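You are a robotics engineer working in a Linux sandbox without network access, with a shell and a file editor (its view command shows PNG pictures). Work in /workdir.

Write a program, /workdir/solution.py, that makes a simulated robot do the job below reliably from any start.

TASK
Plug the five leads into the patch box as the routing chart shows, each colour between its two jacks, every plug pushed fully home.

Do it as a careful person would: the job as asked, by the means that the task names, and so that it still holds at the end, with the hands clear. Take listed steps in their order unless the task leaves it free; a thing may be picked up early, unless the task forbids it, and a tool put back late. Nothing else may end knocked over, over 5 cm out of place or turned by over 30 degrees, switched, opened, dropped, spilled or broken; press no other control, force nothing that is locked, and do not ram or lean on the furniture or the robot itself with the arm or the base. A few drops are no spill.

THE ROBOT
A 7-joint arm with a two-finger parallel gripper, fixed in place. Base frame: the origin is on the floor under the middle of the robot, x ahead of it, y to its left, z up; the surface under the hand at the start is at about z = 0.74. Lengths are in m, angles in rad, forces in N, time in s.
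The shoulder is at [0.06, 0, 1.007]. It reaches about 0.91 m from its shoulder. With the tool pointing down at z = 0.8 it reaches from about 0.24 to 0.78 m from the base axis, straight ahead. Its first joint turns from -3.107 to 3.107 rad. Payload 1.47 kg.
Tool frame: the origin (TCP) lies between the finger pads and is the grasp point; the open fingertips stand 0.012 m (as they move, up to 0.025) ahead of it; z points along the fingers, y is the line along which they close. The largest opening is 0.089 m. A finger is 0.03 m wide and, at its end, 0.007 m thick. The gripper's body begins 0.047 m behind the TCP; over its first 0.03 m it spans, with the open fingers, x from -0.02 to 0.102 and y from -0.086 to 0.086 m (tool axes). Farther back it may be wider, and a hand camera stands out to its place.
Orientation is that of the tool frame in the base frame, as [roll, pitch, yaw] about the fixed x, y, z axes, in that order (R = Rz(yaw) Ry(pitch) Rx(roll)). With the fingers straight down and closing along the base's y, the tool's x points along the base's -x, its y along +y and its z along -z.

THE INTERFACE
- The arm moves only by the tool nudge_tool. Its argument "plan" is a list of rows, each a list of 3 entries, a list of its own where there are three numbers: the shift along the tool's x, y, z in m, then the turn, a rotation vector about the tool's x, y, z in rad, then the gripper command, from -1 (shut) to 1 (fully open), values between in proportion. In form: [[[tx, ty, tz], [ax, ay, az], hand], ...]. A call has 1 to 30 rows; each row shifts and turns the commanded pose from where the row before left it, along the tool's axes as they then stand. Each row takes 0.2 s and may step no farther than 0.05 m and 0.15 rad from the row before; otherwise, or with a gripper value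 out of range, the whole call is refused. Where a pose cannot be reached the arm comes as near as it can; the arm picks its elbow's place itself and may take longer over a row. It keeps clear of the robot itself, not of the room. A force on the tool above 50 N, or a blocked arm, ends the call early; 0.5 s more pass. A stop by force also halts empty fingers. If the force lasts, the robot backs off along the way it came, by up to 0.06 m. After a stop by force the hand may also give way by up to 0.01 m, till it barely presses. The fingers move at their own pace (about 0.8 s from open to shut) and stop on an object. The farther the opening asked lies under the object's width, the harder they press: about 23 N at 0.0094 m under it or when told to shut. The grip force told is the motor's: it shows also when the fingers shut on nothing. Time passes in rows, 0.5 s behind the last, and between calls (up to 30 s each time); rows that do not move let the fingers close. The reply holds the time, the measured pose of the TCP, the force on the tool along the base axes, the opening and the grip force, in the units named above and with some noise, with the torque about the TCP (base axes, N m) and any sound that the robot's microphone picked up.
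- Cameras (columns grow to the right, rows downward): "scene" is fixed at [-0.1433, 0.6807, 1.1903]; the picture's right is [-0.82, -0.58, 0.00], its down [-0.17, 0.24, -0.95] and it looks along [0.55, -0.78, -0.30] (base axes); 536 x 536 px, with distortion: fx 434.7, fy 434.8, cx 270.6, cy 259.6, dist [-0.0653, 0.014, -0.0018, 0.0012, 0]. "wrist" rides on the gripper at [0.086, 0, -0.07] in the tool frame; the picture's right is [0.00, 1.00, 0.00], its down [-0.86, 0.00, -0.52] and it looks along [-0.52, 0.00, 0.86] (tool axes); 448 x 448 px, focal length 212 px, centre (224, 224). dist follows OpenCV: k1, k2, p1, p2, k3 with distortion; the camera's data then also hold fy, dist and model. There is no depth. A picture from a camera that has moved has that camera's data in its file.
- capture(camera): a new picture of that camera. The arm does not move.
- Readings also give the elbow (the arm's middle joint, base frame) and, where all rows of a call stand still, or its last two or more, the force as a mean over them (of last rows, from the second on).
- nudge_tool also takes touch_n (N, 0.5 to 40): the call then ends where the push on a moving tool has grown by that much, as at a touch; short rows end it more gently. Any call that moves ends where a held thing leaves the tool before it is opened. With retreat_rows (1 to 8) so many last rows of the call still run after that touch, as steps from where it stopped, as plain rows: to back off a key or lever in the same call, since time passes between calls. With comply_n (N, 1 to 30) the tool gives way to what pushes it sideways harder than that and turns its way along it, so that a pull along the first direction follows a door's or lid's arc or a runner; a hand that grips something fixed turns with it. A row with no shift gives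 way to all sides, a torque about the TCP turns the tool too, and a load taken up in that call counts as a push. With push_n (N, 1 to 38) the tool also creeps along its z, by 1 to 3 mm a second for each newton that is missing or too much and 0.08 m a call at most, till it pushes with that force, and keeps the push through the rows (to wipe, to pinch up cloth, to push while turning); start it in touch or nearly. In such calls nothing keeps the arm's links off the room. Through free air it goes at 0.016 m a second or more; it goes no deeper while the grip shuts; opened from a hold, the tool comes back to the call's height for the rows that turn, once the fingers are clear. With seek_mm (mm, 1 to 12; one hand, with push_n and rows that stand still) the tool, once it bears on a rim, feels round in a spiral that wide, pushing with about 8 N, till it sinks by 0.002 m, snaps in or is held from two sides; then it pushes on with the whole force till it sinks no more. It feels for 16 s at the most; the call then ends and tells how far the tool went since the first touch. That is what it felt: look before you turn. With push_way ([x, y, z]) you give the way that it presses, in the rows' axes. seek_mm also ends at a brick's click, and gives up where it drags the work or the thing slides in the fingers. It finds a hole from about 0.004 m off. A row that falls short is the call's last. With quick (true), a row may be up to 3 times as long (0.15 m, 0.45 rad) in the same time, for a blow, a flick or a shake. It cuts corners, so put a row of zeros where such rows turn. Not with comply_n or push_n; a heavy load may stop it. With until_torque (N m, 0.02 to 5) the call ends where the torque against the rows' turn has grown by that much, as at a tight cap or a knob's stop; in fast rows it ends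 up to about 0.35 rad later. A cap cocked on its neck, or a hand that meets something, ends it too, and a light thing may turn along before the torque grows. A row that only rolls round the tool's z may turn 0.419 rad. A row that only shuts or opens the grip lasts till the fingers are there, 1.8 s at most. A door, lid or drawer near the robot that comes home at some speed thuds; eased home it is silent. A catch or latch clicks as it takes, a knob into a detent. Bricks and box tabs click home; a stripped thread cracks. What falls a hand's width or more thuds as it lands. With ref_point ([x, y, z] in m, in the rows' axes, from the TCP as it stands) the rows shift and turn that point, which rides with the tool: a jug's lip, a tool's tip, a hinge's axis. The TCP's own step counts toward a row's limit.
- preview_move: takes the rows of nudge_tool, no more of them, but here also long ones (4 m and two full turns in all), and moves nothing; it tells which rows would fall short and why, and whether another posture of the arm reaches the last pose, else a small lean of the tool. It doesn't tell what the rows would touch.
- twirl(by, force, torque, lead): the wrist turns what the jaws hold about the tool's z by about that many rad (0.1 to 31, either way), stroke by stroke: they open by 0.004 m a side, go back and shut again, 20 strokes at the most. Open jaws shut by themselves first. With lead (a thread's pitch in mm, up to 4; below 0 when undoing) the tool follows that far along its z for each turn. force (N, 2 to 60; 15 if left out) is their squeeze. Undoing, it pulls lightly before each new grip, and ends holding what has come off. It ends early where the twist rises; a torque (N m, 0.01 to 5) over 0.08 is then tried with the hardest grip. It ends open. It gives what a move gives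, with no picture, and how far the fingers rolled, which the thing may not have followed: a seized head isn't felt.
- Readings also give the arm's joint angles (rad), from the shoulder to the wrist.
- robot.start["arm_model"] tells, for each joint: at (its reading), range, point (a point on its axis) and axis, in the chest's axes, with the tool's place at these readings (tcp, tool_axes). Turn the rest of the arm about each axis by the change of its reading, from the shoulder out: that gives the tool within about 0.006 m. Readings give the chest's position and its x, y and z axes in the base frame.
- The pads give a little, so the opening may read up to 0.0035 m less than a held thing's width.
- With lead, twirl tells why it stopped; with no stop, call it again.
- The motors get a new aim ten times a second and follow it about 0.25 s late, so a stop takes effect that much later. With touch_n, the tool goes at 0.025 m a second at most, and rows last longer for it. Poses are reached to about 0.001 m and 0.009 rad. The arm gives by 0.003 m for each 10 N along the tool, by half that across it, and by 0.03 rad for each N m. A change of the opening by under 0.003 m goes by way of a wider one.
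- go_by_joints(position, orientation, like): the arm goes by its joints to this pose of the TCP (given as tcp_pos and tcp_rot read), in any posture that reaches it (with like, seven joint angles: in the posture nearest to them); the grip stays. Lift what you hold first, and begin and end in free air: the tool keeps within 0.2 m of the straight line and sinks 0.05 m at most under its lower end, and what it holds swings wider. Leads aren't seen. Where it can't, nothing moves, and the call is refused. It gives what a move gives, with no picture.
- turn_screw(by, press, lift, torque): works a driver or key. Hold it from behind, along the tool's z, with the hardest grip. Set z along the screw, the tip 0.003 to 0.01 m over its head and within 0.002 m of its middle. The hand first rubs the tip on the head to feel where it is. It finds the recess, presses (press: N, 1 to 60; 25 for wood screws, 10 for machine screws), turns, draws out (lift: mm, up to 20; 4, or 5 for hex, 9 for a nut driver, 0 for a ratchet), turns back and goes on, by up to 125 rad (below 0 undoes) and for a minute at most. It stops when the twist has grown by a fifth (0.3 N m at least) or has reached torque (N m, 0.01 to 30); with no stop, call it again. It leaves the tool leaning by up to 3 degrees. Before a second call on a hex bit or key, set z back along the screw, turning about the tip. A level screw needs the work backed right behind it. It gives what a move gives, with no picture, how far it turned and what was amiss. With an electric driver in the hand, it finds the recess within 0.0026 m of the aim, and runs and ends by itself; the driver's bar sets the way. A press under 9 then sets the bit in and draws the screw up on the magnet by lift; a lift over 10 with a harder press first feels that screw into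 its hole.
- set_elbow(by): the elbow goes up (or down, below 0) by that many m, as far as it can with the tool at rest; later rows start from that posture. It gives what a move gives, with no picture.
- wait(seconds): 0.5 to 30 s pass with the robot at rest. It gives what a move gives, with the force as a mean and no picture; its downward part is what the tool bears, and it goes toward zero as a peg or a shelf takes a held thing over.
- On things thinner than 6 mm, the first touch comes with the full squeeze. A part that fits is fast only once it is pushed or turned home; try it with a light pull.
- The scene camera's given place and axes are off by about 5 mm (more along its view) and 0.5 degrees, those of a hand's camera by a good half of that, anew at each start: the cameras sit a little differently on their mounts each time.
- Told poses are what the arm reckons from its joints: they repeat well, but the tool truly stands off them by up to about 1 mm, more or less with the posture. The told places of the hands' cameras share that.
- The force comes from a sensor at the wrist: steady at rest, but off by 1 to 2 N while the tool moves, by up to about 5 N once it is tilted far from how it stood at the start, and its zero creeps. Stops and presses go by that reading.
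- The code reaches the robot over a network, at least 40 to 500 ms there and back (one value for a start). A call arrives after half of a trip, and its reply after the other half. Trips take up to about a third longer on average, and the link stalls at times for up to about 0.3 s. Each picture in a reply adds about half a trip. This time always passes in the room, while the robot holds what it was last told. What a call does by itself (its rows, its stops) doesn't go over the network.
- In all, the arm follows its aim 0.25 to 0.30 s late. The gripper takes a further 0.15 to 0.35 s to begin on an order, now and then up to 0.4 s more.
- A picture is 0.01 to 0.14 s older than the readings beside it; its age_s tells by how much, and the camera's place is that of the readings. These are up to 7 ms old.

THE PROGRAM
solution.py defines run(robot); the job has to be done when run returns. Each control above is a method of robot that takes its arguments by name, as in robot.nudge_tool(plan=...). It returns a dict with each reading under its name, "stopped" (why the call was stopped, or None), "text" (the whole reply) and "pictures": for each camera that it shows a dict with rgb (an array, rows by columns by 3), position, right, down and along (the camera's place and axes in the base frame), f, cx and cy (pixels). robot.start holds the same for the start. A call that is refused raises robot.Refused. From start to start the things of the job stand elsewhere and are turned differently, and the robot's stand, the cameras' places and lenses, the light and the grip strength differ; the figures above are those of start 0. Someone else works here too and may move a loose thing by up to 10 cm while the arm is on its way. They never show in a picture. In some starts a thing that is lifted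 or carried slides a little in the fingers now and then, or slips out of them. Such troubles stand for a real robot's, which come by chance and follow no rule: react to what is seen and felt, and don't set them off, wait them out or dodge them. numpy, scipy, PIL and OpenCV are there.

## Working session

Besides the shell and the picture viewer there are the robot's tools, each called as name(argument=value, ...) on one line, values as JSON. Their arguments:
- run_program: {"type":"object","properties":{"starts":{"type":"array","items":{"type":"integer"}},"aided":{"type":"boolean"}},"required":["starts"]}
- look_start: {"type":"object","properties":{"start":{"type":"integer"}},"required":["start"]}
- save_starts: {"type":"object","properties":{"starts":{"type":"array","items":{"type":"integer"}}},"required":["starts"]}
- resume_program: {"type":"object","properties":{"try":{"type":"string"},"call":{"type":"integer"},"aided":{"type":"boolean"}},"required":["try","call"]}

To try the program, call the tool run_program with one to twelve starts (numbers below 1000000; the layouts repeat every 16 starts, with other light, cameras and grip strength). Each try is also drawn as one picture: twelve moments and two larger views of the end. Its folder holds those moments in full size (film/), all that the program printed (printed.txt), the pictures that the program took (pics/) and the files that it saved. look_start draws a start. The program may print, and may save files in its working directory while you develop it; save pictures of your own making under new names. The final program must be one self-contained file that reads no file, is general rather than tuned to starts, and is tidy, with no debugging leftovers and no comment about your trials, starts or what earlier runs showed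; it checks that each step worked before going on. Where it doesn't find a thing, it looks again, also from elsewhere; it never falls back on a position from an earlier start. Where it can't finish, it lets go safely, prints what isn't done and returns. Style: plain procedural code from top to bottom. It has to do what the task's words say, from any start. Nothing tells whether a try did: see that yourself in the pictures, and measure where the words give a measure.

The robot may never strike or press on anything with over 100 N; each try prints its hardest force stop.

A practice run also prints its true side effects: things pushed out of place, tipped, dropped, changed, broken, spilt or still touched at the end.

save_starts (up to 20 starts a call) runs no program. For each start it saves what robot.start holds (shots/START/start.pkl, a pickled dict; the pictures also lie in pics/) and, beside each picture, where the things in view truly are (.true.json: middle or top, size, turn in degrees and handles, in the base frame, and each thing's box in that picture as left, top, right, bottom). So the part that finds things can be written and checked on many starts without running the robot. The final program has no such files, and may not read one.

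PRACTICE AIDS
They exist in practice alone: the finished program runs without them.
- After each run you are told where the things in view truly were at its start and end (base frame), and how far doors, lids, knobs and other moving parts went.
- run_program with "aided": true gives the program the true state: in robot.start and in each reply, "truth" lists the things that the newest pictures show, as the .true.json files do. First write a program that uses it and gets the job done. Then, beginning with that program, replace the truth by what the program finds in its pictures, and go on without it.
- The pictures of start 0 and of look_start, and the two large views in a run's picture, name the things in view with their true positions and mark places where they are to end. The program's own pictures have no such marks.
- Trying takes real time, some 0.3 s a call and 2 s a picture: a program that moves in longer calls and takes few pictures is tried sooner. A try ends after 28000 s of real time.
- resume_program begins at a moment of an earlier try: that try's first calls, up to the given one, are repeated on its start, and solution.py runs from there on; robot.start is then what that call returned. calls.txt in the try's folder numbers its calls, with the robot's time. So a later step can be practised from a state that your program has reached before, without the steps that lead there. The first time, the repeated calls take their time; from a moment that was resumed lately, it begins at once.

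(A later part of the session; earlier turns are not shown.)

View /workdir/v/scene0.png

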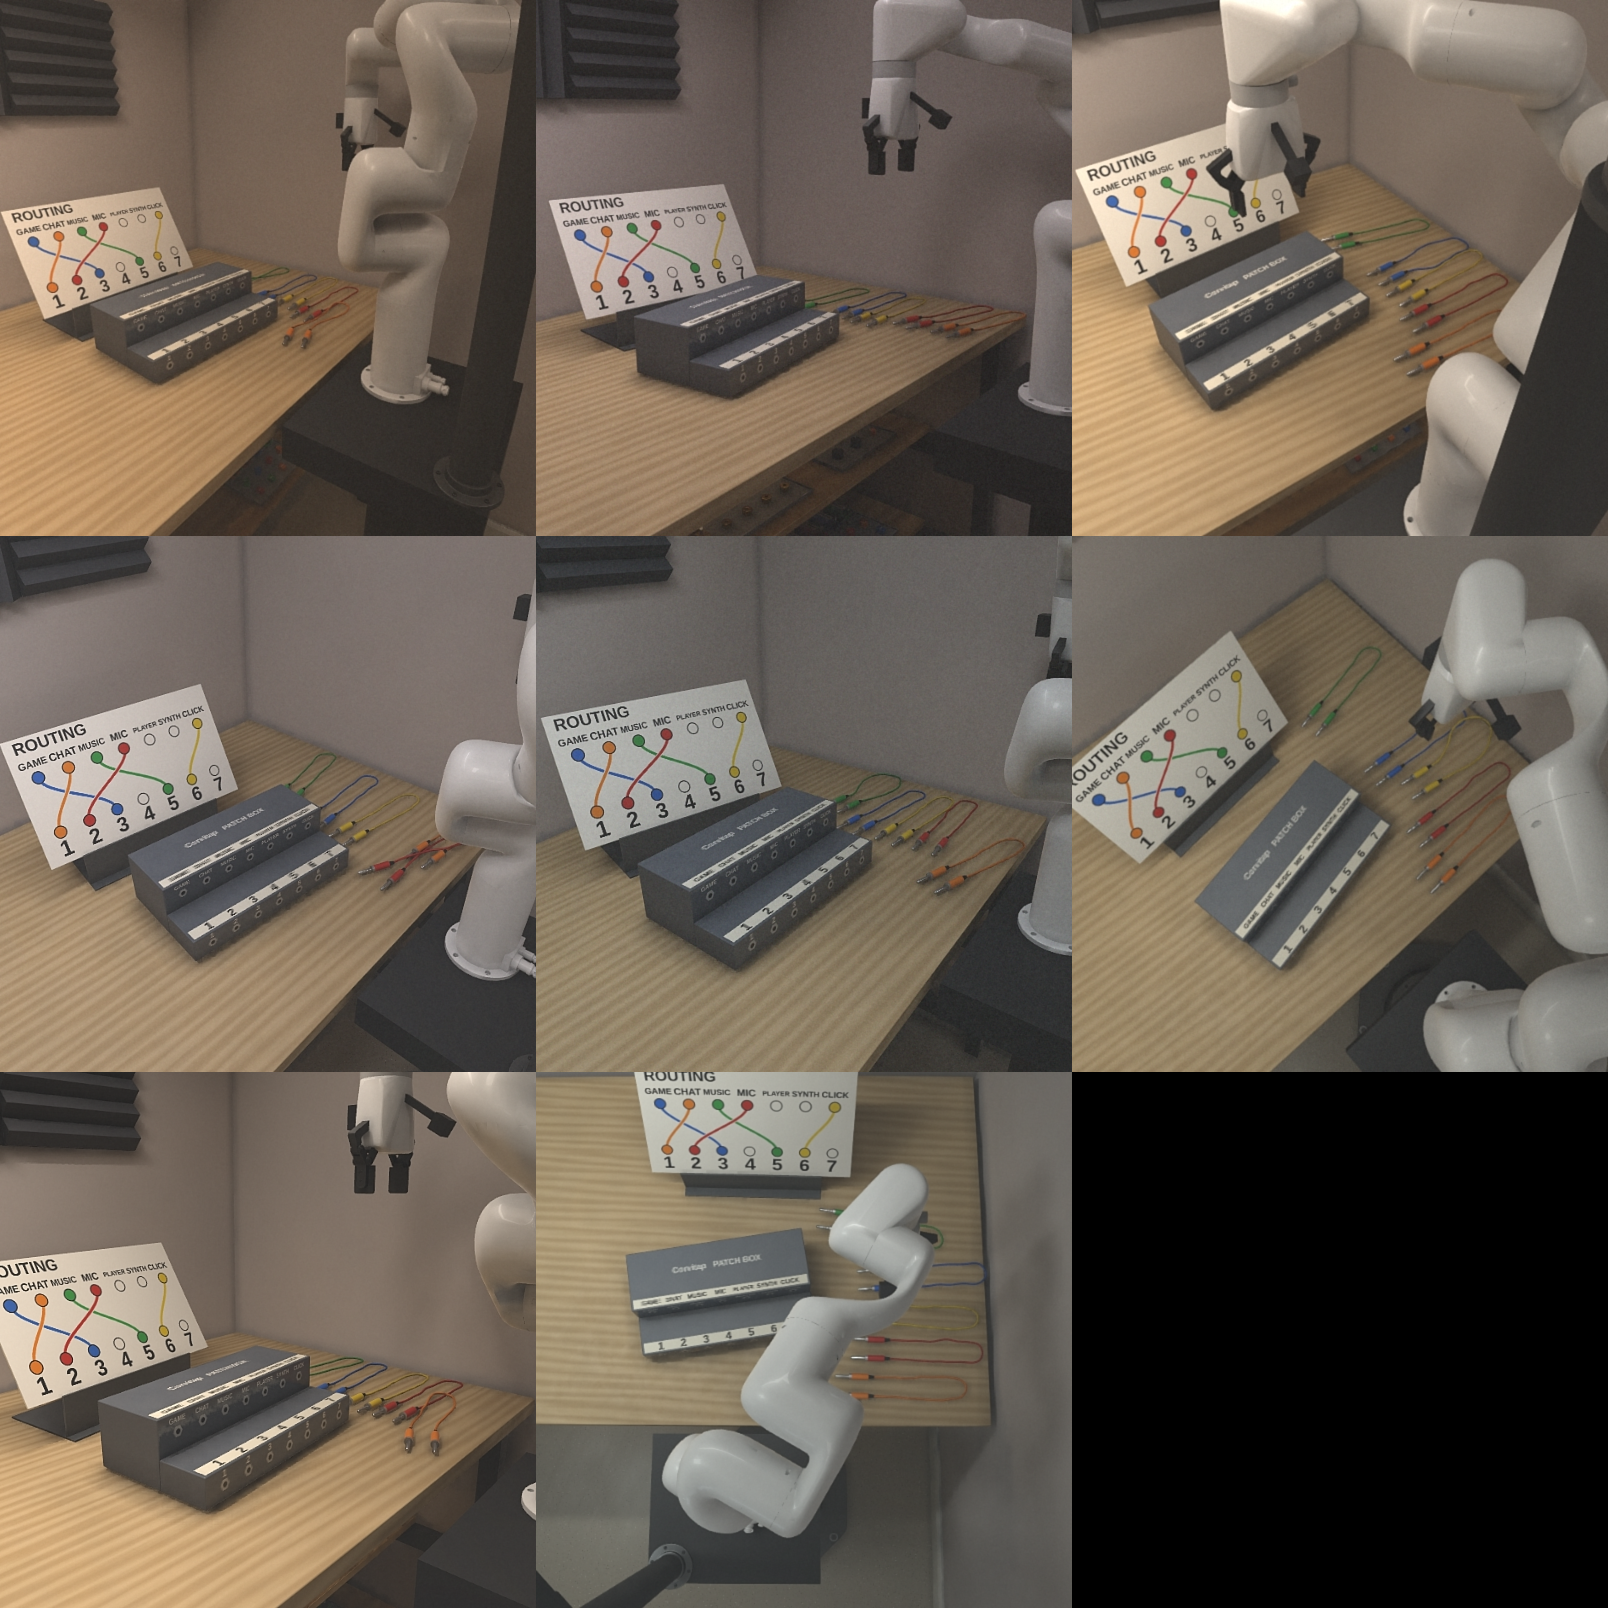

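View /workdir/v/wrist0.png

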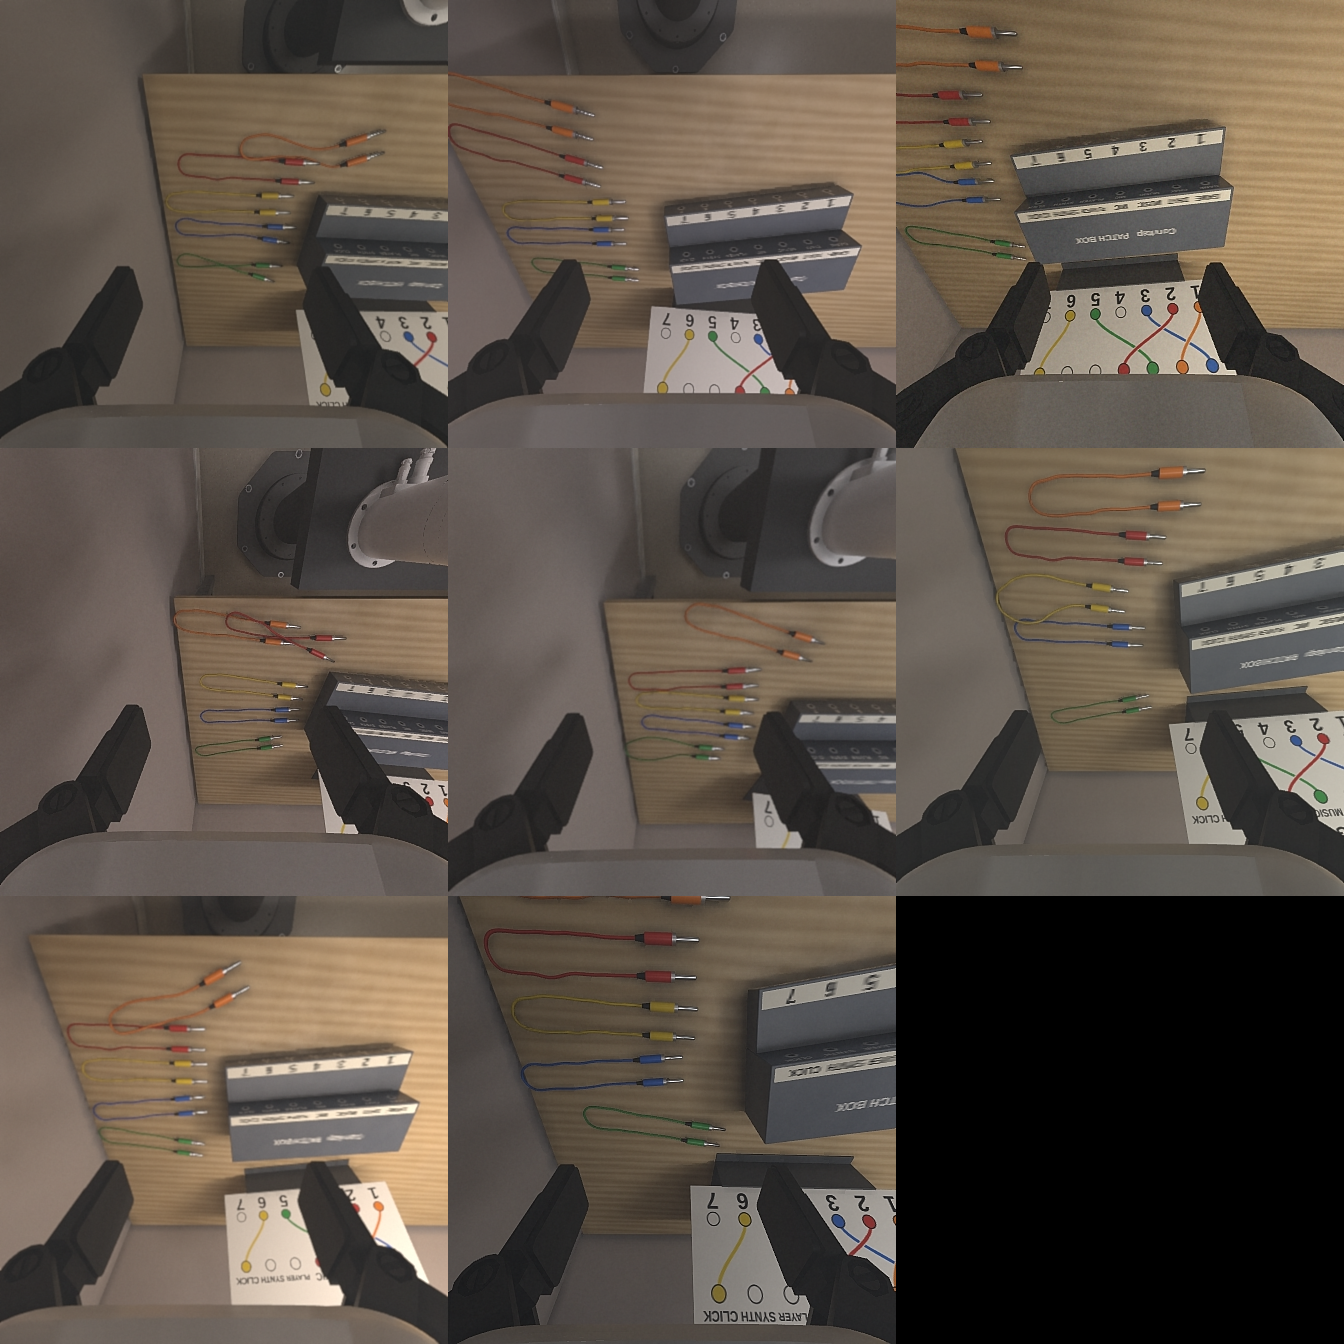

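View /workdir/v/scene1.png

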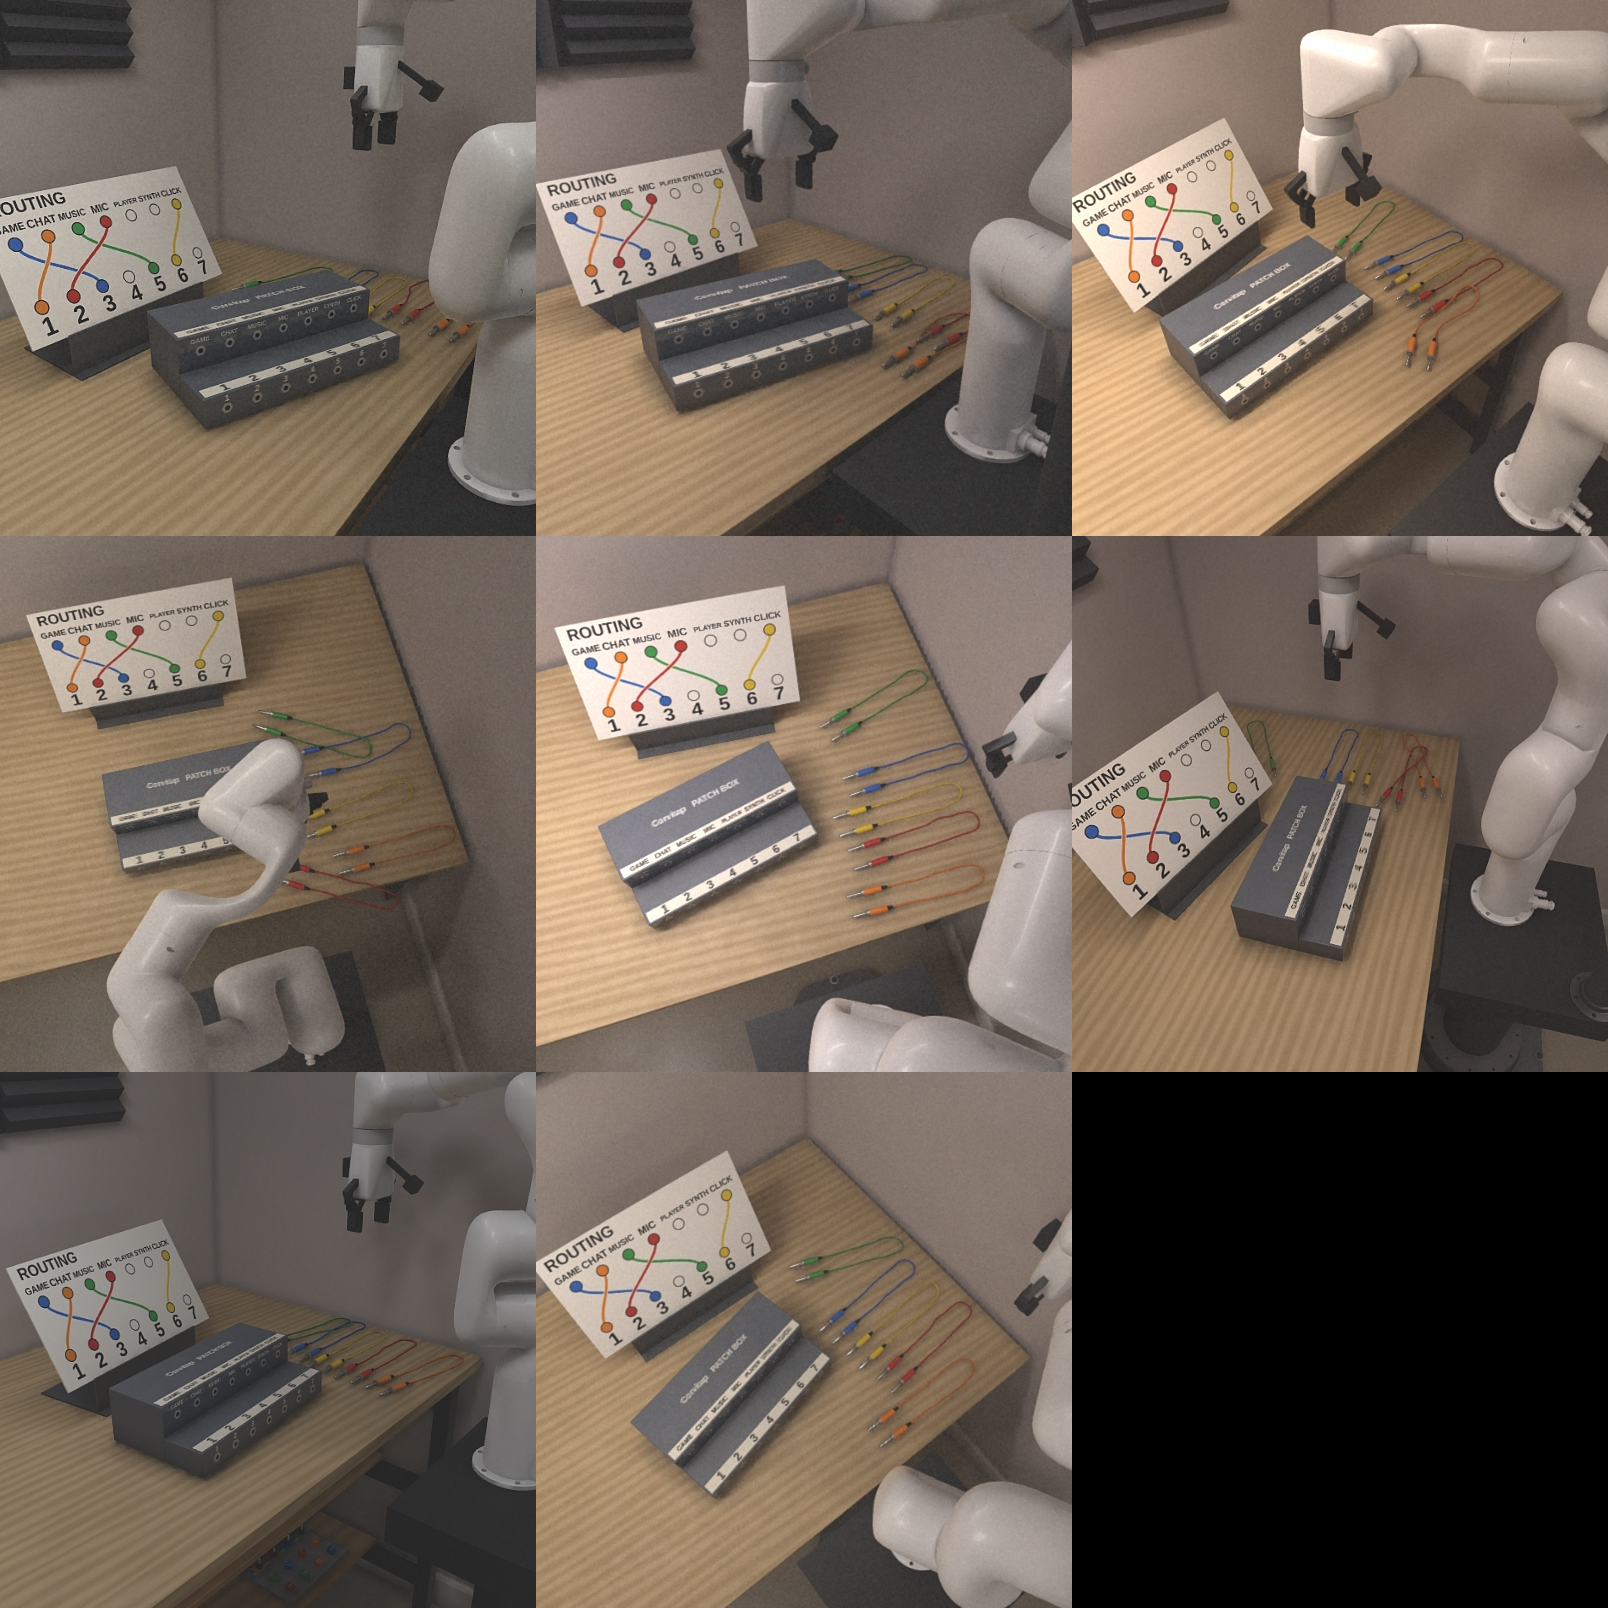

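View /workdir/v/wrist1.png

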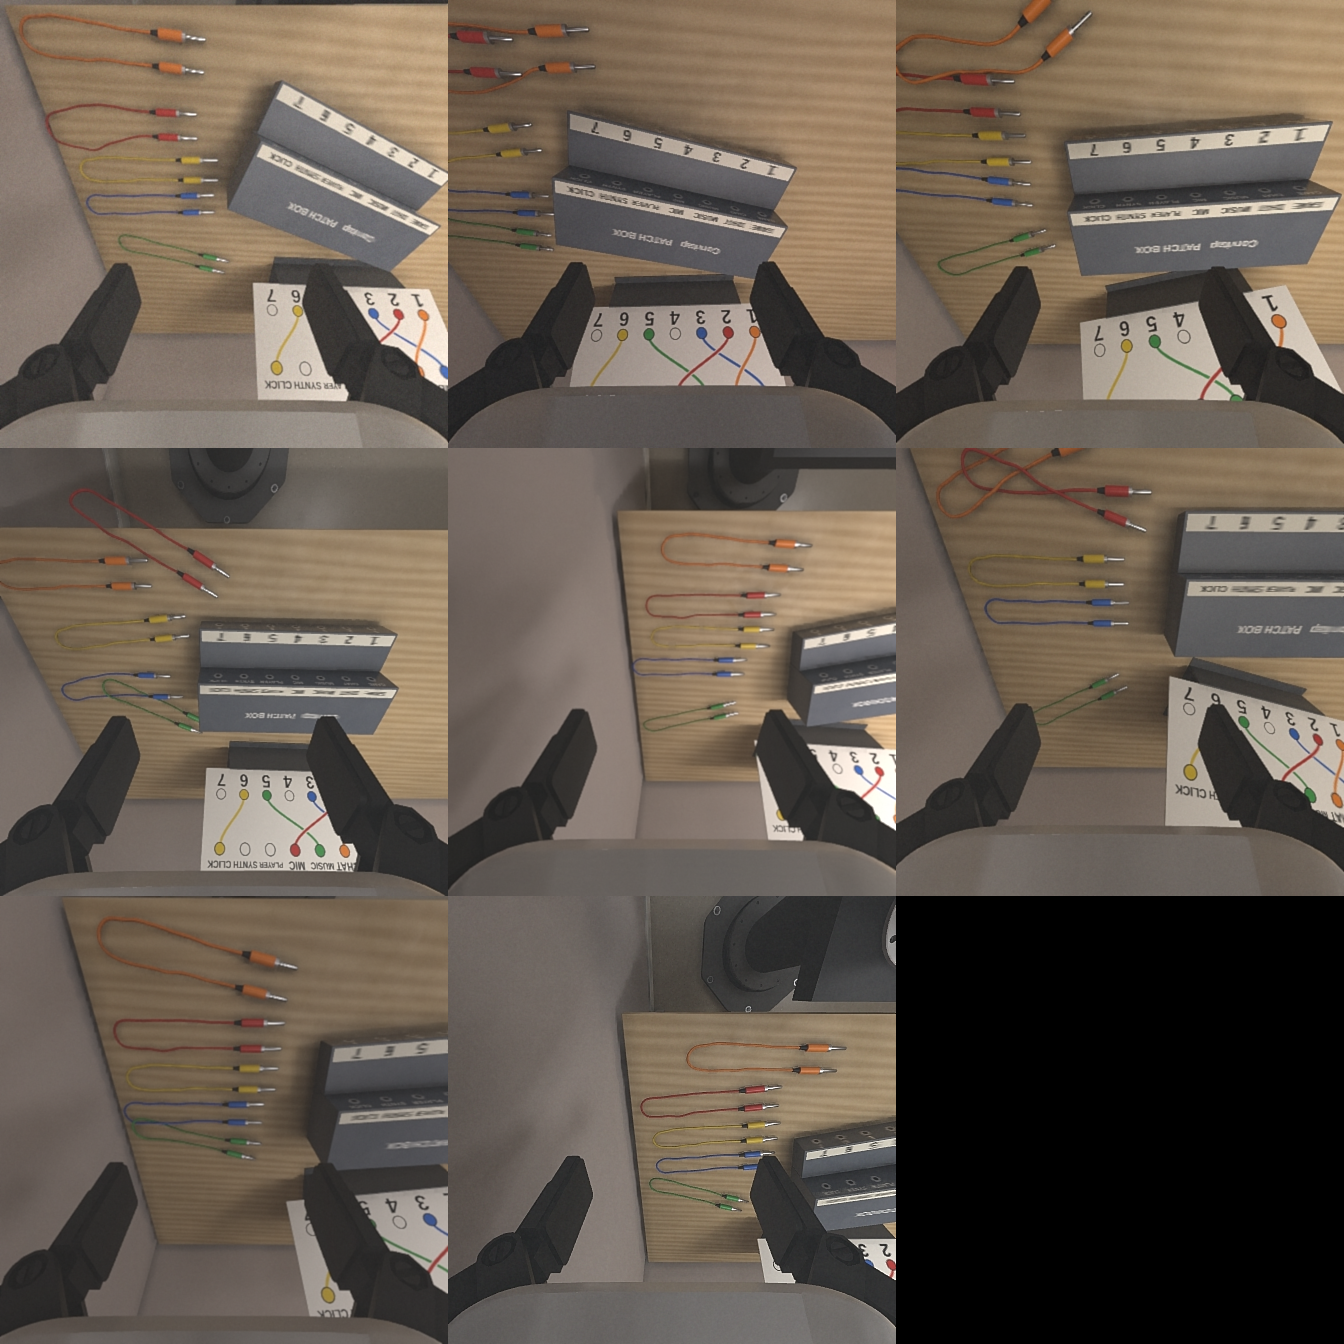

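```bash
cd /workdir; python3 -c "
import json,pickle
for i in range(16):
    d=pickle.load(open(f'shots/{i}/start.pkl','rb'))
    print('==',i,d['tcp_pos'],d['tcp_rot'],d['joint angles'],d['chest position'], d['arm_model']['point'][0], d['pictures']['scene']['position'], d['pictures']['wrist']['f'], d['gripper_width'])
    T={}
    for c in ['scene','wrist']:
        for t in json.load(open(f'shots/{i}/pics/000_{c}.true.json'))['things']:
            T[(t['name'],tuple(t['centre']))]=t
    print('  ', [(k[0].replace(' plug',''),k[1]) for k,t in T.items() if 'lead' not in k[0]])
"
```

```text
== 0 [0.2975, -0.2999, 1.0949] [-3.142, 0.0, 3.141] [-0.873, -0.321, -0.023, 2.0, -0.007, 1.463, 2.248] [-0.0001, 0.0, 1.007] [0.06, 0.0, 0.0] [-0.1433  0.6807  1.1903] 211.5 0.0888
   [('blue', (0.47, -0.171, 0.746)), ('blue', (0.509, -0.18, 0.746)), ('orange', (0.278, -0.046, 0.746)), ('orange', (0.316, -0.033, 0.746)), ('green', (0.588, -0.188, 0.746)), ('green', (0.633, -0.197, 0.746)), ('red', (0.322, -0.153, 0.747)), ('red', (0.361, -0.155, 0.746)), ('yellow', (0.392, -0.192, 0.746)), ('yellow', (0.432, -0.192, 0.746))]
== 1 [0.3909, -0.0208, 1.0868] [-3.14, -0.002, 3.14] [1.412, -1.033, -0.81, 2.093, -0.7, 1.834, -2.435] [-0.0, -0.0, 1.007] [0.06, 0.0, 0.0] [-0.2475  1.0198  1.1765] 211.5 0.0888
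   [('blue', (0.572, -0.171, 0.746)), ('blue', (0.612, -0.171, 0.746)), ('orange', (0.328, -0.193, 0.746)), ('orange', (0.366, -0.203, 0.746)), ('green', (0.69, -0.147, 0.746)), ('green', (0.73, -0.152, 0.746)), ('red', (0.417, -0.194, 0.746)), ('red', (0.455, -0.205, 0.746)), ('yellow', (0.502, -0.159, 0.746)), ('yellow', (0.542, -0.158, 0.746)), ('patch box', (0.588, 0.154, 0.792))]
== 2 [0.4653, 0.0412, 1.0811] [-3.141, 0.0, -3.14] [1.496, -0.632, -1.018, 1.934, -0.527, 1.574, -2.567] [-0.0, -0.0001, 1.0069] [0.06, 0.0, 0.0] [-0.1597  0.3203  1.4875] 211.5 0.0888
   [('blue', (0.524, -0.258, 0.746)), ('blue', (0.564, -0.256, 0.746)), ('orange', (0.296, -0.155, 0.746)), ('orange', (0.336, -0.156, 0.746)), ('green', (0.681, -0.231, 0.746)), ('green', (0.72, -0.239, 0.746)), ('red', (0.374, -0.231, 0.746)), ('red', (0.414, -0.23, 0.746)), ('yellow', (0.45, -0.255, 0.746)), ('yellow', (0.49, -0.251, 0.746)), ('patch box', (0.538, 0.041, 0.792))]
== 3 [0.1679, -0.273, 1.122] [-3.142, 0.0, -3.14] [-1.175, -0.599, -0.014, 2.133, -0.007, 1.607, 1.955] [-0.0, -0.0, 1.007] [0.06, 0.0, 0.0] [-0.0896  0.6832  1.4407] 211.5 0.0888
   [('blue', (0.474, -0.109, 0.746)), ('blue', (0.514, -0.107, 0.746)), ('orange', (0.235, -0.152, 0.746)), ('orange', (0.275, -0.158, 0.746)), ('green', (0.589, -0.145, 0.746)), ('green', (0.628, -0.136, 0.746)), ('red', (0.265, -0.047, 0.746)), ('red', (0.308, -0.053, 0.746)), ('yellow', (0.393, -0.105, 0.746)), ('yellow', (0.433, -0.11, 0.746))]
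== 4 [0.1786, -0.2659, 1.0533] [3.142, 0.0, -3.14] [-1.168, -0.648, 0.012, 2.361, 0.007, 1.428, 1.981] [0.0, -0.0001, 1.0069] [0.06, 0.0, 0.0] [-0.03    0.7719  1.2824] 211.5 0.0889
   [('blue', (0.473, -0.098, 0.746)), ('blue', (0.513, -0.104, 0.746)), ('orange', (0.245, -0.008, 0.746)), ('orange', (0.284, -0.02, 0.746)), ('green', (0.552, -0.165, 0.746)), ('green', (0.592, -0.17, 0.746)), ('red', (0.315, -0.12, 0.746)), ('red', (0.355, -0.118, 0.746)), ('yellow', (0.389, -0.109, 0.746)), ('yellow', (0.429, -0.112, 0.746))]
== 5 [0.4516, -0.241, 1.1092] [-3.142, 0.0, -3.14] [-0.578, -0.052, 0.024, 1.693, 0.002, 1.501, 2.588] [0.0001, -0.0, 1.007] [0.06, 0.0, 0.0] [0.259  0.1354 1.8201] 211.5 0.0887
   [('blue', (0.519, -0.228, 0.746)), ('blue', (0.559, -0.23, 0.746)), ('orange', (0.275, -0.153, 0.746)), ('orange', (0.315, -0.151, 0.746)), ('green', (0.709, -0.206, 0.746)), ('green', (0.747, -0.197, 0.746)), ('red', (0.356, -0.203, 0.746)), ('red', (0.396, -0.205, 0.746)), ('yellow', (0.441, -0.265, 0.746)), ('yellow', (0.481, -0.271, 0.746)), ('patch box', (0.488, 0.055, 0.792))]
== 6 [0.3945, -0.0622, 1.1328] [3.141, 0.0, -3.141] [-1.595, -0.86, 0.789, 1.934, 0.592, 1.843, 2.306] [-0.0001, -0.0001, 1.0069] [0.06, 0.0, 0.0] [-0.0806  0.7284  1.1323] 211.5 0.0887
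   [('blue', (0.524, -0.141, 0.746)), ('blue', (0.563, -0.137, 0.746)), ('orange', (0.282, -0.065, 0.746)), ('orange', (0.319, -0.048, 0.746)), ('green', (0.652, -0.147, 0.746)), ('green', (0.691, -0.154, 0.746)), ('red', (0.372, -0.135, 0.746)), ('red', (0.412, -0.136, 0.746)), ('yellow', (0.442, -0.133, 0.746)), ('yellow', (0.482, -0.134, 0.746)), ('patch box', (0.519, 0.133, 0.792))]
== 7 [0.4629, -0.2277, 1.0327] [3.141, 0.0, -3.14] [-0.525, -0.054, 0.01, 1.913, 0.002, 1.283, 2.625] [-0.0, -0.0, 1.007] [0.06, 0.0, 0.0] [ 0.0998 -0.0965  2.1603] 211.5 0.0887
   [('blue', (0.472, -0.251, 0.746)), ('blue', (0.512, -0.249, 0.746)), ('orange', (0.242, -0.2, 0.746)), ('orange', (0.282, -0.201, 0.746)), ('green', (0.604, -0.162, 0.746)), ('green', (0.643, -0.169, 0.746)), ('red', (0.321, -0.235, 0.746)), ('red', (0.361, -0.236, 0.746)), ('yellow', (0.398, -0.231, 0.746)), ('yellow', (0.438, -0.233, 0.746)), ('patch box', (0.445, 0.072, 0.792))]
== 8 [0.376, -0.2696, 1.0925] [-3.142, 0.0, -3.142] [-0.621, -0.211, -0.075, 1.904, -0.016, 1.449, 2.449] [0.0, -0.0, 1.0071] [0.06, 0.0, 0.0] [-0.0242  0.6172  1.2063] 211.5 0.0889
   [('blue', (0.472, -0.33, 0.746)), ('blue', (0.512, -0.329, 0.746)), ('orange', (0.216, -0.337, 0.746)), ('orange', (0.255, -0.341, 0.746)), ('green', (0.643, -0.293, 0.746)), ('green', (0.682, -0.305, 0.746)), ('red', (0.317, -0.356, 0.746)), ('red', (0.357, -0.358, 0.746)), ('yellow', (0.398, -0.321, 0.746)), ('yellow', (0.438, -0.321, 0.746)), ('patch box', (0.434, -0.059, 0.792))]
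== 9 [0.3907, 0.0995, 1.0552] [-3.14, 0.002, -3.141] [1.126, -0.599, -0.627, 2.211, -0.342, 1.442, -2.51] [0.0, 0.0002, 1.0072] [0.06, 0.0, 0.0] [-0.2143  0.5948  1.269 ] 211.5 0.0888
   [('blue', (0.469, -0.179, 0.746)), ('blue', (0.509, -0.18, 0.746)), ('orange', (0.229, -0.052, 0.746)), ('orange', (0.269, -0.051, 0.746)), ('green', (0.556, -0.2, 0.746)), ('green', (0.596, -0.207, 0.746)), ('red', (0.236, -0.159, 0.746)), ('red', (0.276, -0.16, 0.747)), ('yellow', (0.348, -0.169, 0.746)), ('yellow', (0.388, -0.165, 0.746)), ('patch box', (0.459, 0.105, 0.792))]
== 10 [0.5339, 0.0147, 1.0282] [3.142, 0.0, -3.142] [1.751, -0.599, -1.386, 1.848, -0.592, 1.443, -2.655] [0.0001, 0.0002, 1.0072] [0.06, 0.0, 0.0] [-0.0357  0.4598  1.5179] 211.5 0.089
   [('blue', (0.572, -0.18, 0.746)), ('blue', (0.612, -0.185, 0.746)), ('orange', (0.348, -0.075, 0.746)), ('orange', (0.381, -0.053, 0.746)), ('green', (0.684, -0.169, 0.746)), ('green', (0.721, -0.156, 0.746)), ('red', (0.427, -0.171, 0.746)), ('red', (0.467, -0.172, 0.746)), ('yellow', (0.498, -0.171, 0.746)), ('yellow', (0.538, -0.171, 0.746)), ('patch box', (0.586, 0.124, 0.792))]
== 11 [0.3844, -0.0201, 1.0865] [-3.138, 0.0, 3.14] [-1.518, -1.045, 0.792, 2.11, 0.689, 1.834, 2.311] [0.0, 0.0001, 1.007] [0.06, 0.0, 0.0] [0.0961 0.0646 2.1668] 211.5 0.0888
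   [('blue', (0.556, -0.179, 0.746)), ('blue', (0.616, -0.156, 0.747)), ('orange', (0.327, -0.188, 0.746)), ('orange', (0.367, -0.188, 0.746)), ('green', (0.688, -0.086, 0.746)), ('green', (0.722, -0.11, 0.746)), ('red', (0.33, -0.044, 0.746)), ('red', (0.364, -0.064, 0.746)), ('yellow', (0.425, -0.132, 0.746)), ('yellow', (0.465, -0.128, 0.746)), ('patch box', (0.534, 0.115, 0.792))]
== 12 [0.3653, -0.284, 1.1299] [3.141, 0.0, -3.141] [-0.525, -0.19, -0.195, 1.772, -0.037, 1.557, 2.424] [-0.0001, 0.0001, 1.0069] [0.06, 0.0, 0.0] [0.1328 0.1121 1.8302] 211.5 0.0888
   [('blue', (0.52, -0.146, 0.746)), ('blue', (0.56, -0.146, 0.746)), ('orange', (0.28, -0.071, 0.746)), ('orange', (0.32, -0.074, 0.746)), ('green', (0.662, -0.15, 0.746)), ('green', (0.7, -0.138, 0.746)), ('red', (0.369, -0.106, 0.746)), ('red', (0.409, -0.105, 0.746)), ('yellow', (0.442, -0.1, 0.746)), ('yellow', (0.483, -0.1, 0.746))]
== 13 [0.4603, -0.237, 1.084] [3.14, 0.0, -3.14] [-0.559, -0.045, 0.023, 1.758, 0.002, 1.429, 2.604] [-0.0001, 0.0, 1.007] [0.06, 0.0, 0.0] [0.234  0.6084 1.5293] 211.5 0.0887
   [('blue', (0.471, -0.261, 0.746)), ('blue', (0.511, -0.261, 0.746)), ('orange', (0.222, -0.304, 0.746)), ('orange', (0.258, -0.294, 0.746)), ('green', (0.648, -0.275, 0.746)), ('green', (0.683, -0.255, 0.746)), ('red', (0.309, -0.232, 0.746)), ('red', (0.345, -0.234, 0.746)), ('yellow', (0.398, -0.271, 0.746)), ('yellow', (0.438, -0.271, 0.746)), ('patch box', (0.436, 0.032, 0.792))]
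== 14 [0.4643, -0.179, 1.0514] [-3.14, 0.0, 3.141] [-0.869, -0.14, 0.421, 1.937, 0.058, 1.332, 2.676] [-0.0, 0.0, 1.007] [0.06, 0.0, 0.0] [-0.2365  0.9607  1.3635] 211.5 0.0889
   [('blue', (0.57, -0.139, 0.746)), ('blue', (0.611, -0.139, 0.746)), ('orange', (0.345, -0.113, 0.746)), ('orange', (0.384, -0.122, 0.746)), ('green', (0.661, -0.134, 0.746)), ('green', (0.698, -0.142, 0.746)), ('red', (0.424, -0.121, 0.746)), ('red', (0.464, -0.121, 0.746)), ('yellow', (0.498, -0.121, 0.746)), ('yellow', (0.538, -0.121, 0.746)), ('patch box', (0.534, 0.171, 0.792))]
== 15 [0.2365, -0.3516, 1.0562] [3.141, 0.0, -3.141] [-1.098, -0.29, -0.007, 2.082, -0.002, 1.349, 2.037] [-0.0001, -0.0001, 1.0069] [0.06, 0.0, 0.0] [0.1465 0.1911 1.7887] 211.5 0.0888
   [('blue', (0.472, -0.153, 0.746)), ('blue', (0.512, -0.149, 0.746)), ('orange', (0.233, -0.088, 0.746)), ('orange', (0.274, -0.089, 0.746)), ('green', (0.629, -0.179, 0.746)), ('green', (0.667, -0.191, 0.746)), ('red', (0.31, -0.18, 0.746)), ('red', (0.35, -0.176, 0.746)), ('yellow', (0.391, -0.161, 0.746)), ('yellow', (0.431, -0.157, 0.746))]
```

look_start(start=8)

```text
time: 0.0
tcp_pos: [0.376, -0.2696, 1.0925]
tcp_rot: [-3.142, 0.0, -3.142]
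ft_force: [0.0, 0.0, 0.0]
torque: [0.0, 0.0, 0.0]
gripper_width: 0.0889
finger_force: 0.1
joint angles: [-0.621, -0.211, -0.075, 1.904, -0.016, 1.449, 2.449]
elbow: [0.049, 0.0031, 1.304]
chest position: [0.0, -0.0, 1.0071]
chest axes: [[1.0, 0.0004, 0.0], [-0.0004, 1.0, 0.0], [0.0, 0.0, 1.0]]
pictures: runs/002_start8/pics/000_scene.png, runs/002_start8/pics/000_wrist.png
```

View /workdir/runs/002_start8/pics/000_scene.png

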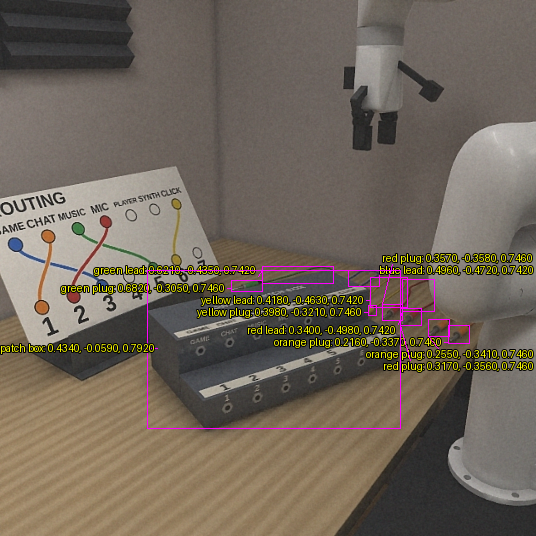

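```bash
cd /workdir; python3 -c "
import json,pickle
for i in range(16):
    for c in ['scene','wrist']:
        for t in json.load(open(f'shots/{i}/pics/000_{c}.true.json'))['things']:
            if 'lead' not in t['name'] and 'plug' not in t['name']: print(i,c,t)
"
python3 -c "
import cv2
im=cv2.imread('shots/8/pics/000_scene.png')
cv2.imwrite('v/a.png',cv2.resize(im[150:450,0:500],None,fx=3,fy=3,interpolation=cv2.INTER_CUBIC))"
```

```text
1 scene {'name': 'patch box', 'centre': [0.588, 0.154, 0.792], 'size': [0.36, 0.2, 0.105], 'yaw': -83.0, 'tilt': 0, 'foot_top_z': [0.74, 0.845], 'box': [98, 275, 304, 397]}
1 wrist {'name': 'patch box', 'centre': [0.588, 0.154, 0.792], 'size': [0.36, 0.2, 0.105], 'yaw': -83.0, 'tilt': 0, 'foot_top_z': [0.74, 0.845], 'box': [216, 185, 414, 305]}
2 scene {'name': 'patch box', 'centre': [0.538, 0.041, 0.792], 'size': [0.36, 0.2, 0.105], 'yaw': -83.0, 'tilt': 0, 'foot_top_z': [0.74, 0.845], 'box': [76, 230, 298, 411]}
2 wrist {'name': 'patch box', 'centre': [0.538, 0.041, 0.792], 'size': [0.36, 0.2, 0.105], 'yaw': -83.0, 'tilt': 0, 'foot_top_z': [0.74, 0.845], 'box': [114, 124, 338, 264]}
5 scene {'name': 'patch box', 'centre': [0.488, 0.055, 0.792], 'size': [0.36, 0.2, 0.105], 'yaw': -79.0, 'tilt': 0, 'foot_top_z': [0.74, 0.845], 'box': [122, 224, 320, 435]}
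5 wrist {'name': 'patch box', 'centre': [0.488, 0.055, 0.792], 'size': [0.36, 0.2, 0.105], 'yaw': -79.0, 'tilt': 0, 'foot_top_z': [0.74, 0.845], 'box': [277, 96, 448, 246]}
6 scene {'name': 'patch box', 'centre': [0.519, 0.133, 0.792], 'size': [0.36, 0.2, 0.105], 'yaw': -85.0, 'tilt': 0, 'foot_top_z': [0.74, 0.845], 'box': [98, 273, 349, 439]}
6 wrist {'name': 'patch box', 'centre': [0.519, 0.133, 0.792], 'size': [0.36, 0.2, 0.105], 'yaw': -85.0, 'tilt': 0, 'foot_top_z': [0.74, 0.845], 'box': [225, 150, 420, 266]}
7 scene {'name': 'patch box', 'centre': [0.445, 0.072, 0.792], 'size': [0.36, 0.2, 0.105], 'yaw': -81.0, 'tilt': 0, 'foot_top_z': [0.74, 0.845], 'box': [89, 156, 276, 287]}
7 wrist {'name': 'patch box', 'centre': [0.445, 0.072, 0.792], 'size': [0.36, 0.2, 0.105], 'yaw': -81.0, 'tilt': 0, 'foot_top_z': [0.74, 0.845], 'box': [297, 67, 448, 248]}
8 scene {'name': 'patch box', 'centre': [0.434, -0.059, 0.792], 'size': [0.36, 0.2, 0.105], 'yaw': -113.0, 'tilt': 0, 'foot_top_z': [0.74, 0.845], 'box': [147, 270, 400, 428]}
8 wrist {'name': 'patch box', 'centre': [0.434, -0.059, 0.792], 'size': [0.36, 0.2, 0.105], 'yaw': -113.0, 'tilt': 0, 'foot_top_z': [0.74, 0.845], 'box': [227, 80, 448, 272]}
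9 scene {'name': 'patch box', 'centre': [0.459, 0.105, 0.792], 'size': [0.36, 0.2, 0.105], 'yaw': -103.0, 'tilt': 0, 'foot_top_z': [0.74, 0.845], 'box': [100, 259, 337, 412]}
9 wrist {'name': 'patch box', 'centre': [0.459, 0.105, 0.792], 'size': [0.36, 0.2, 0.105], 'yaw': -103.0, 'tilt': 0, 'foot_top_z': [0.74, 0.845], 'box': [104, 109, 349, 279]}
10 scene {'name': 'patch box', 'centre': [0.586, 0.124, 0.792], 'size': [0.36, 0.2, 0.105], 'yaw': -86.0, 'tilt': 0, 'foot_top_z': [0.74, 0.845], 'box': [86, 235, 302, 420]}
10 wrist {'name': 'patch box', 'centre': [0.586, 0.124, 0.792], 'size': [0.36, 0.2, 0.105], 'yaw': -86.0, 'tilt': 0, 'foot_top_z': [0.74, 0.845], 'box': [168, 118, 446, 276]}
11 scene {'name': 'patch box', 'centre': [0.534, 0.115, 0.792], 'size': [0.36, 0.2, 0.105], 'yaw': -91.0, 'tilt': 0, 'foot_top_z': [0.74, 0.845], 'box': [102, 203, 267, 338]}
11 wrist {'name': 'patch box', 'centre': [0.534, 0.115, 0.792], 'size': [0.36, 0.2, 0.105], 'yaw': -91.0, 'tilt': 0, 'foot_top_z': [0.74, 0.845], 'box': [197, 173, 399, 287]}
13 scene {'name': 'patch box', 'centre': [0.436, 0.032, 0.792], 'size': [0.36, 0.2, 0.105], 'yaw': -90.0, 'tilt': 0, 'foot_top_z': [0.74, 0.845], 'box': [158, 240, 310, 426]}
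13 wrist {'name': 'patch box', 'centre': [0.436, 0.032, 0.792], 'size': [0.36, 0.2, 0.105], 'yaw': -90.0, 'tilt': 0, 'foot_top_z': [0.74, 0.845], 'box': [268, 62, 448, 210]}
14 scene {'name': 'patch box', 'centre': [0.534, 0.171, 0.792], 'size': [0.36, 0.2, 0.105], 'yaw': -85.0, 'tilt': 0, 'foot_top_z': [0.74, 0.845], 'box': [109, 250, 322, 407]}
14 wrist {'name': 'patch box', 'centre': [0.534, 0.171, 0.792], 'size': [0.36, 0.2, 0.105], 'yaw': -85.0, 'tilt': 0, 'foot_top_z': [0.74, 0.845], 'box': [306, 134, 448, 274]}
```

View /workdir/v/a.png

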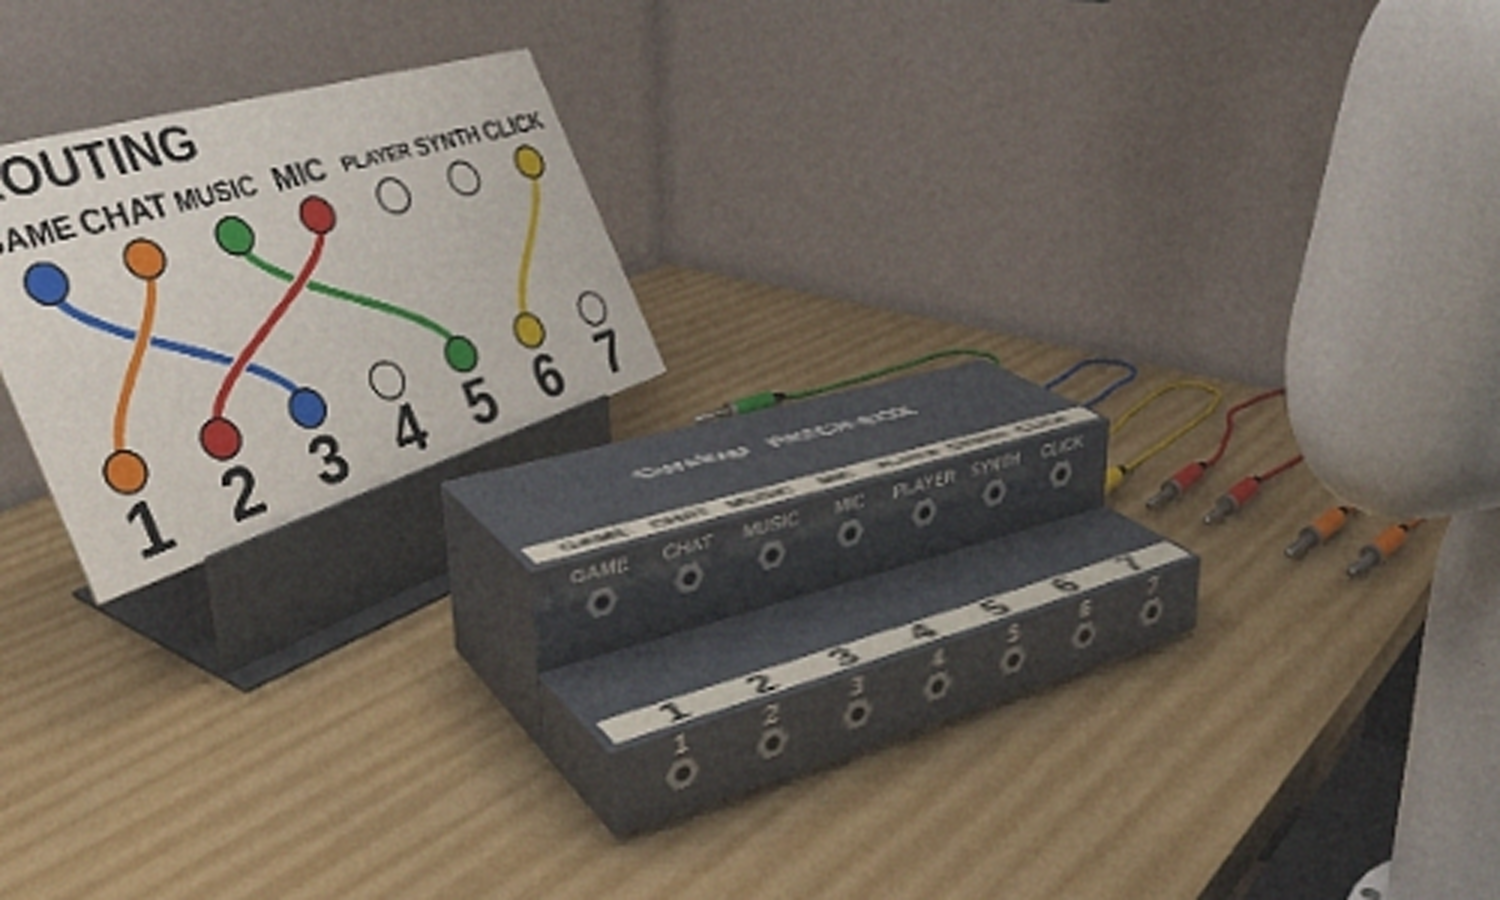

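```bash
mkdir -p /workdir/dev; cd /workdir; cat > dev/base0.py <<'EOF'
import time, pickle
import numpy as np, cv2
from scipy.spatial.transform import Rotation as Rot

def down(yaw, pitch=0.0):
    # tool -x heading = yaw
    return Rot.from_euler('z', yaw).as_matrix() @ Rot.from_euler('y', -pitch).as_matrix() @ np.diag([-1.0, 1.0, -1.0])
class S: pass
def pose(r):
    return np.array(r['tcp_pos']), Rot.from_euler('xyz', r['tcp_rot']).as_matrix()
def rows_to(p0, R0, p1, R1, g, step=0.04, turn=0.14):
    rv = Rot.from_matrix(R0.T @ R1).as_rotvec()
    n = max(1, int(np.ceil(max(np.linalg.norm(p1 - p0) / step, np.linalg.norm(rv) / turn))))
    rows = []; R = R0
    for i in range(n):
        rows.append([(R.T @ (p1 - p0) / n).tolist(), (rv / n).tolist(), g])
        R = R @ Rot.from_rotvec(rv / n).as_matrix()
    return rows
def show(tag, r):
    print(tag, 't=%.1f' % r['time'], r['tcp_pos'], r['tcp_rot'], 'F', r['ft_force'], 'T', r['torque'], 'w', r['gripper_width'], r['finger_force'], 'q', r['joint angles'], r['stopped'], list(r.get('pictures', {})), 'real %.1f' % (time.time() - S.t0), flush=True)
def go(robot, p, R, g=None, step=0.04, turn=0.14, **kw):
    if g is not None: S.g = g
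    p0, R0 = pose(S.r)
    rows = rows_to(p0, R0, np.array(p, float), R, S.g, step, turn)
    for i in range(0, len(rows), 30):
        S.r = robot.nudge_tool(plan=rows[i:i + 30], **kw)
        if S.r['stopped']: break
    show('go', S.r)
    return S.r
def snap(robot, cam='wrist'):
    r = robot.capture(camera=cam)
    S.log.append(r)
    return r
def init(robot):
    S.r = robot.start; S.g = 1.0; S.t0 = time.time(); S.log = []
def mm(w): return w / 0.0445 - 1
EOF
cat dev/base0.py > solution.py; cat >> solution.py <<'EOF'
def run(robot):
    init(robot)
    print(robot.start.keys())
    r = go(robot, [0.40, 0.12, 0.98], down(0.1))
    print(r['text']); print(r.keys())
    r = snap(robot); print(r['text'], r.keys()); show('snap', r)
    for p, R in [([0.24, 0.1, 0.8], down(0)), ([0.26, 0.0, 0.78], down(0)), ([0.35, -0.2, 0.78], down(0)), ([0.35, 0.1, 0.85], down(0, 0.4))]:
        p0, R0 = pose(S.r)
        rv = Rot.from_matrix(R0.T @ R).as_rotvec()
        pr = robot.preview_move(plan=[[(R0.T @ (np.array(p) - p0)).tolist(), rv.tolist(), 1]])
        print(p, pr)
    for p, R in [([0.37, 0.12, 0.86], down(0.1)), ([0.38, 0.12, 0.82], down(0.1)), ([0.37, 0.03, 0.82], down(0.1)), ([0.37, -0.08, 0.82], down(0.1)), ([0.37, -0.08, 0.88], down(0.5)), ([0.37, 0.15, 0.88], down(-0.5))]:
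        go(robot, p, R); snap(robot)
    go(robot, [0.33, 0.15, 0.85], down(0), g=-1); snap(robot); snap(robot, 'scene')
    go(robot, [0.33, 0.15, 0.78], down(0))
    r = go(robot, [0.33, 0.15, 0.75], down(0), step=0.002, touch_n=3); print(r['text'])
    go(robot, [0.33, 0.15, 0.78], down(0), g=mm(0.013)); go(robot, [0.33, 0.15, 0.78], down(0)); snap(robot)
    r = go(robot, [0.33, 0.15, 0.75], down(0), step=0.002, touch_n=3); print(r['text'])
    go(robot, [0.33, 0.15, 0.78], down(0), g=mm(0.03)); go(robot, [0.33, 0.15, 0.78], down(0)); snap(robot)
    r = go(robot, [0.33, 0.15, 0.75], down(0), step=0.002, touch_n=3); print(r['text'])
    go(robot, [0.33, 0.15, 0.85], down(0))
    pickle.dump(S.log, open('log.pkl', 'wb'))
EOF
```

```text
(no output)
```

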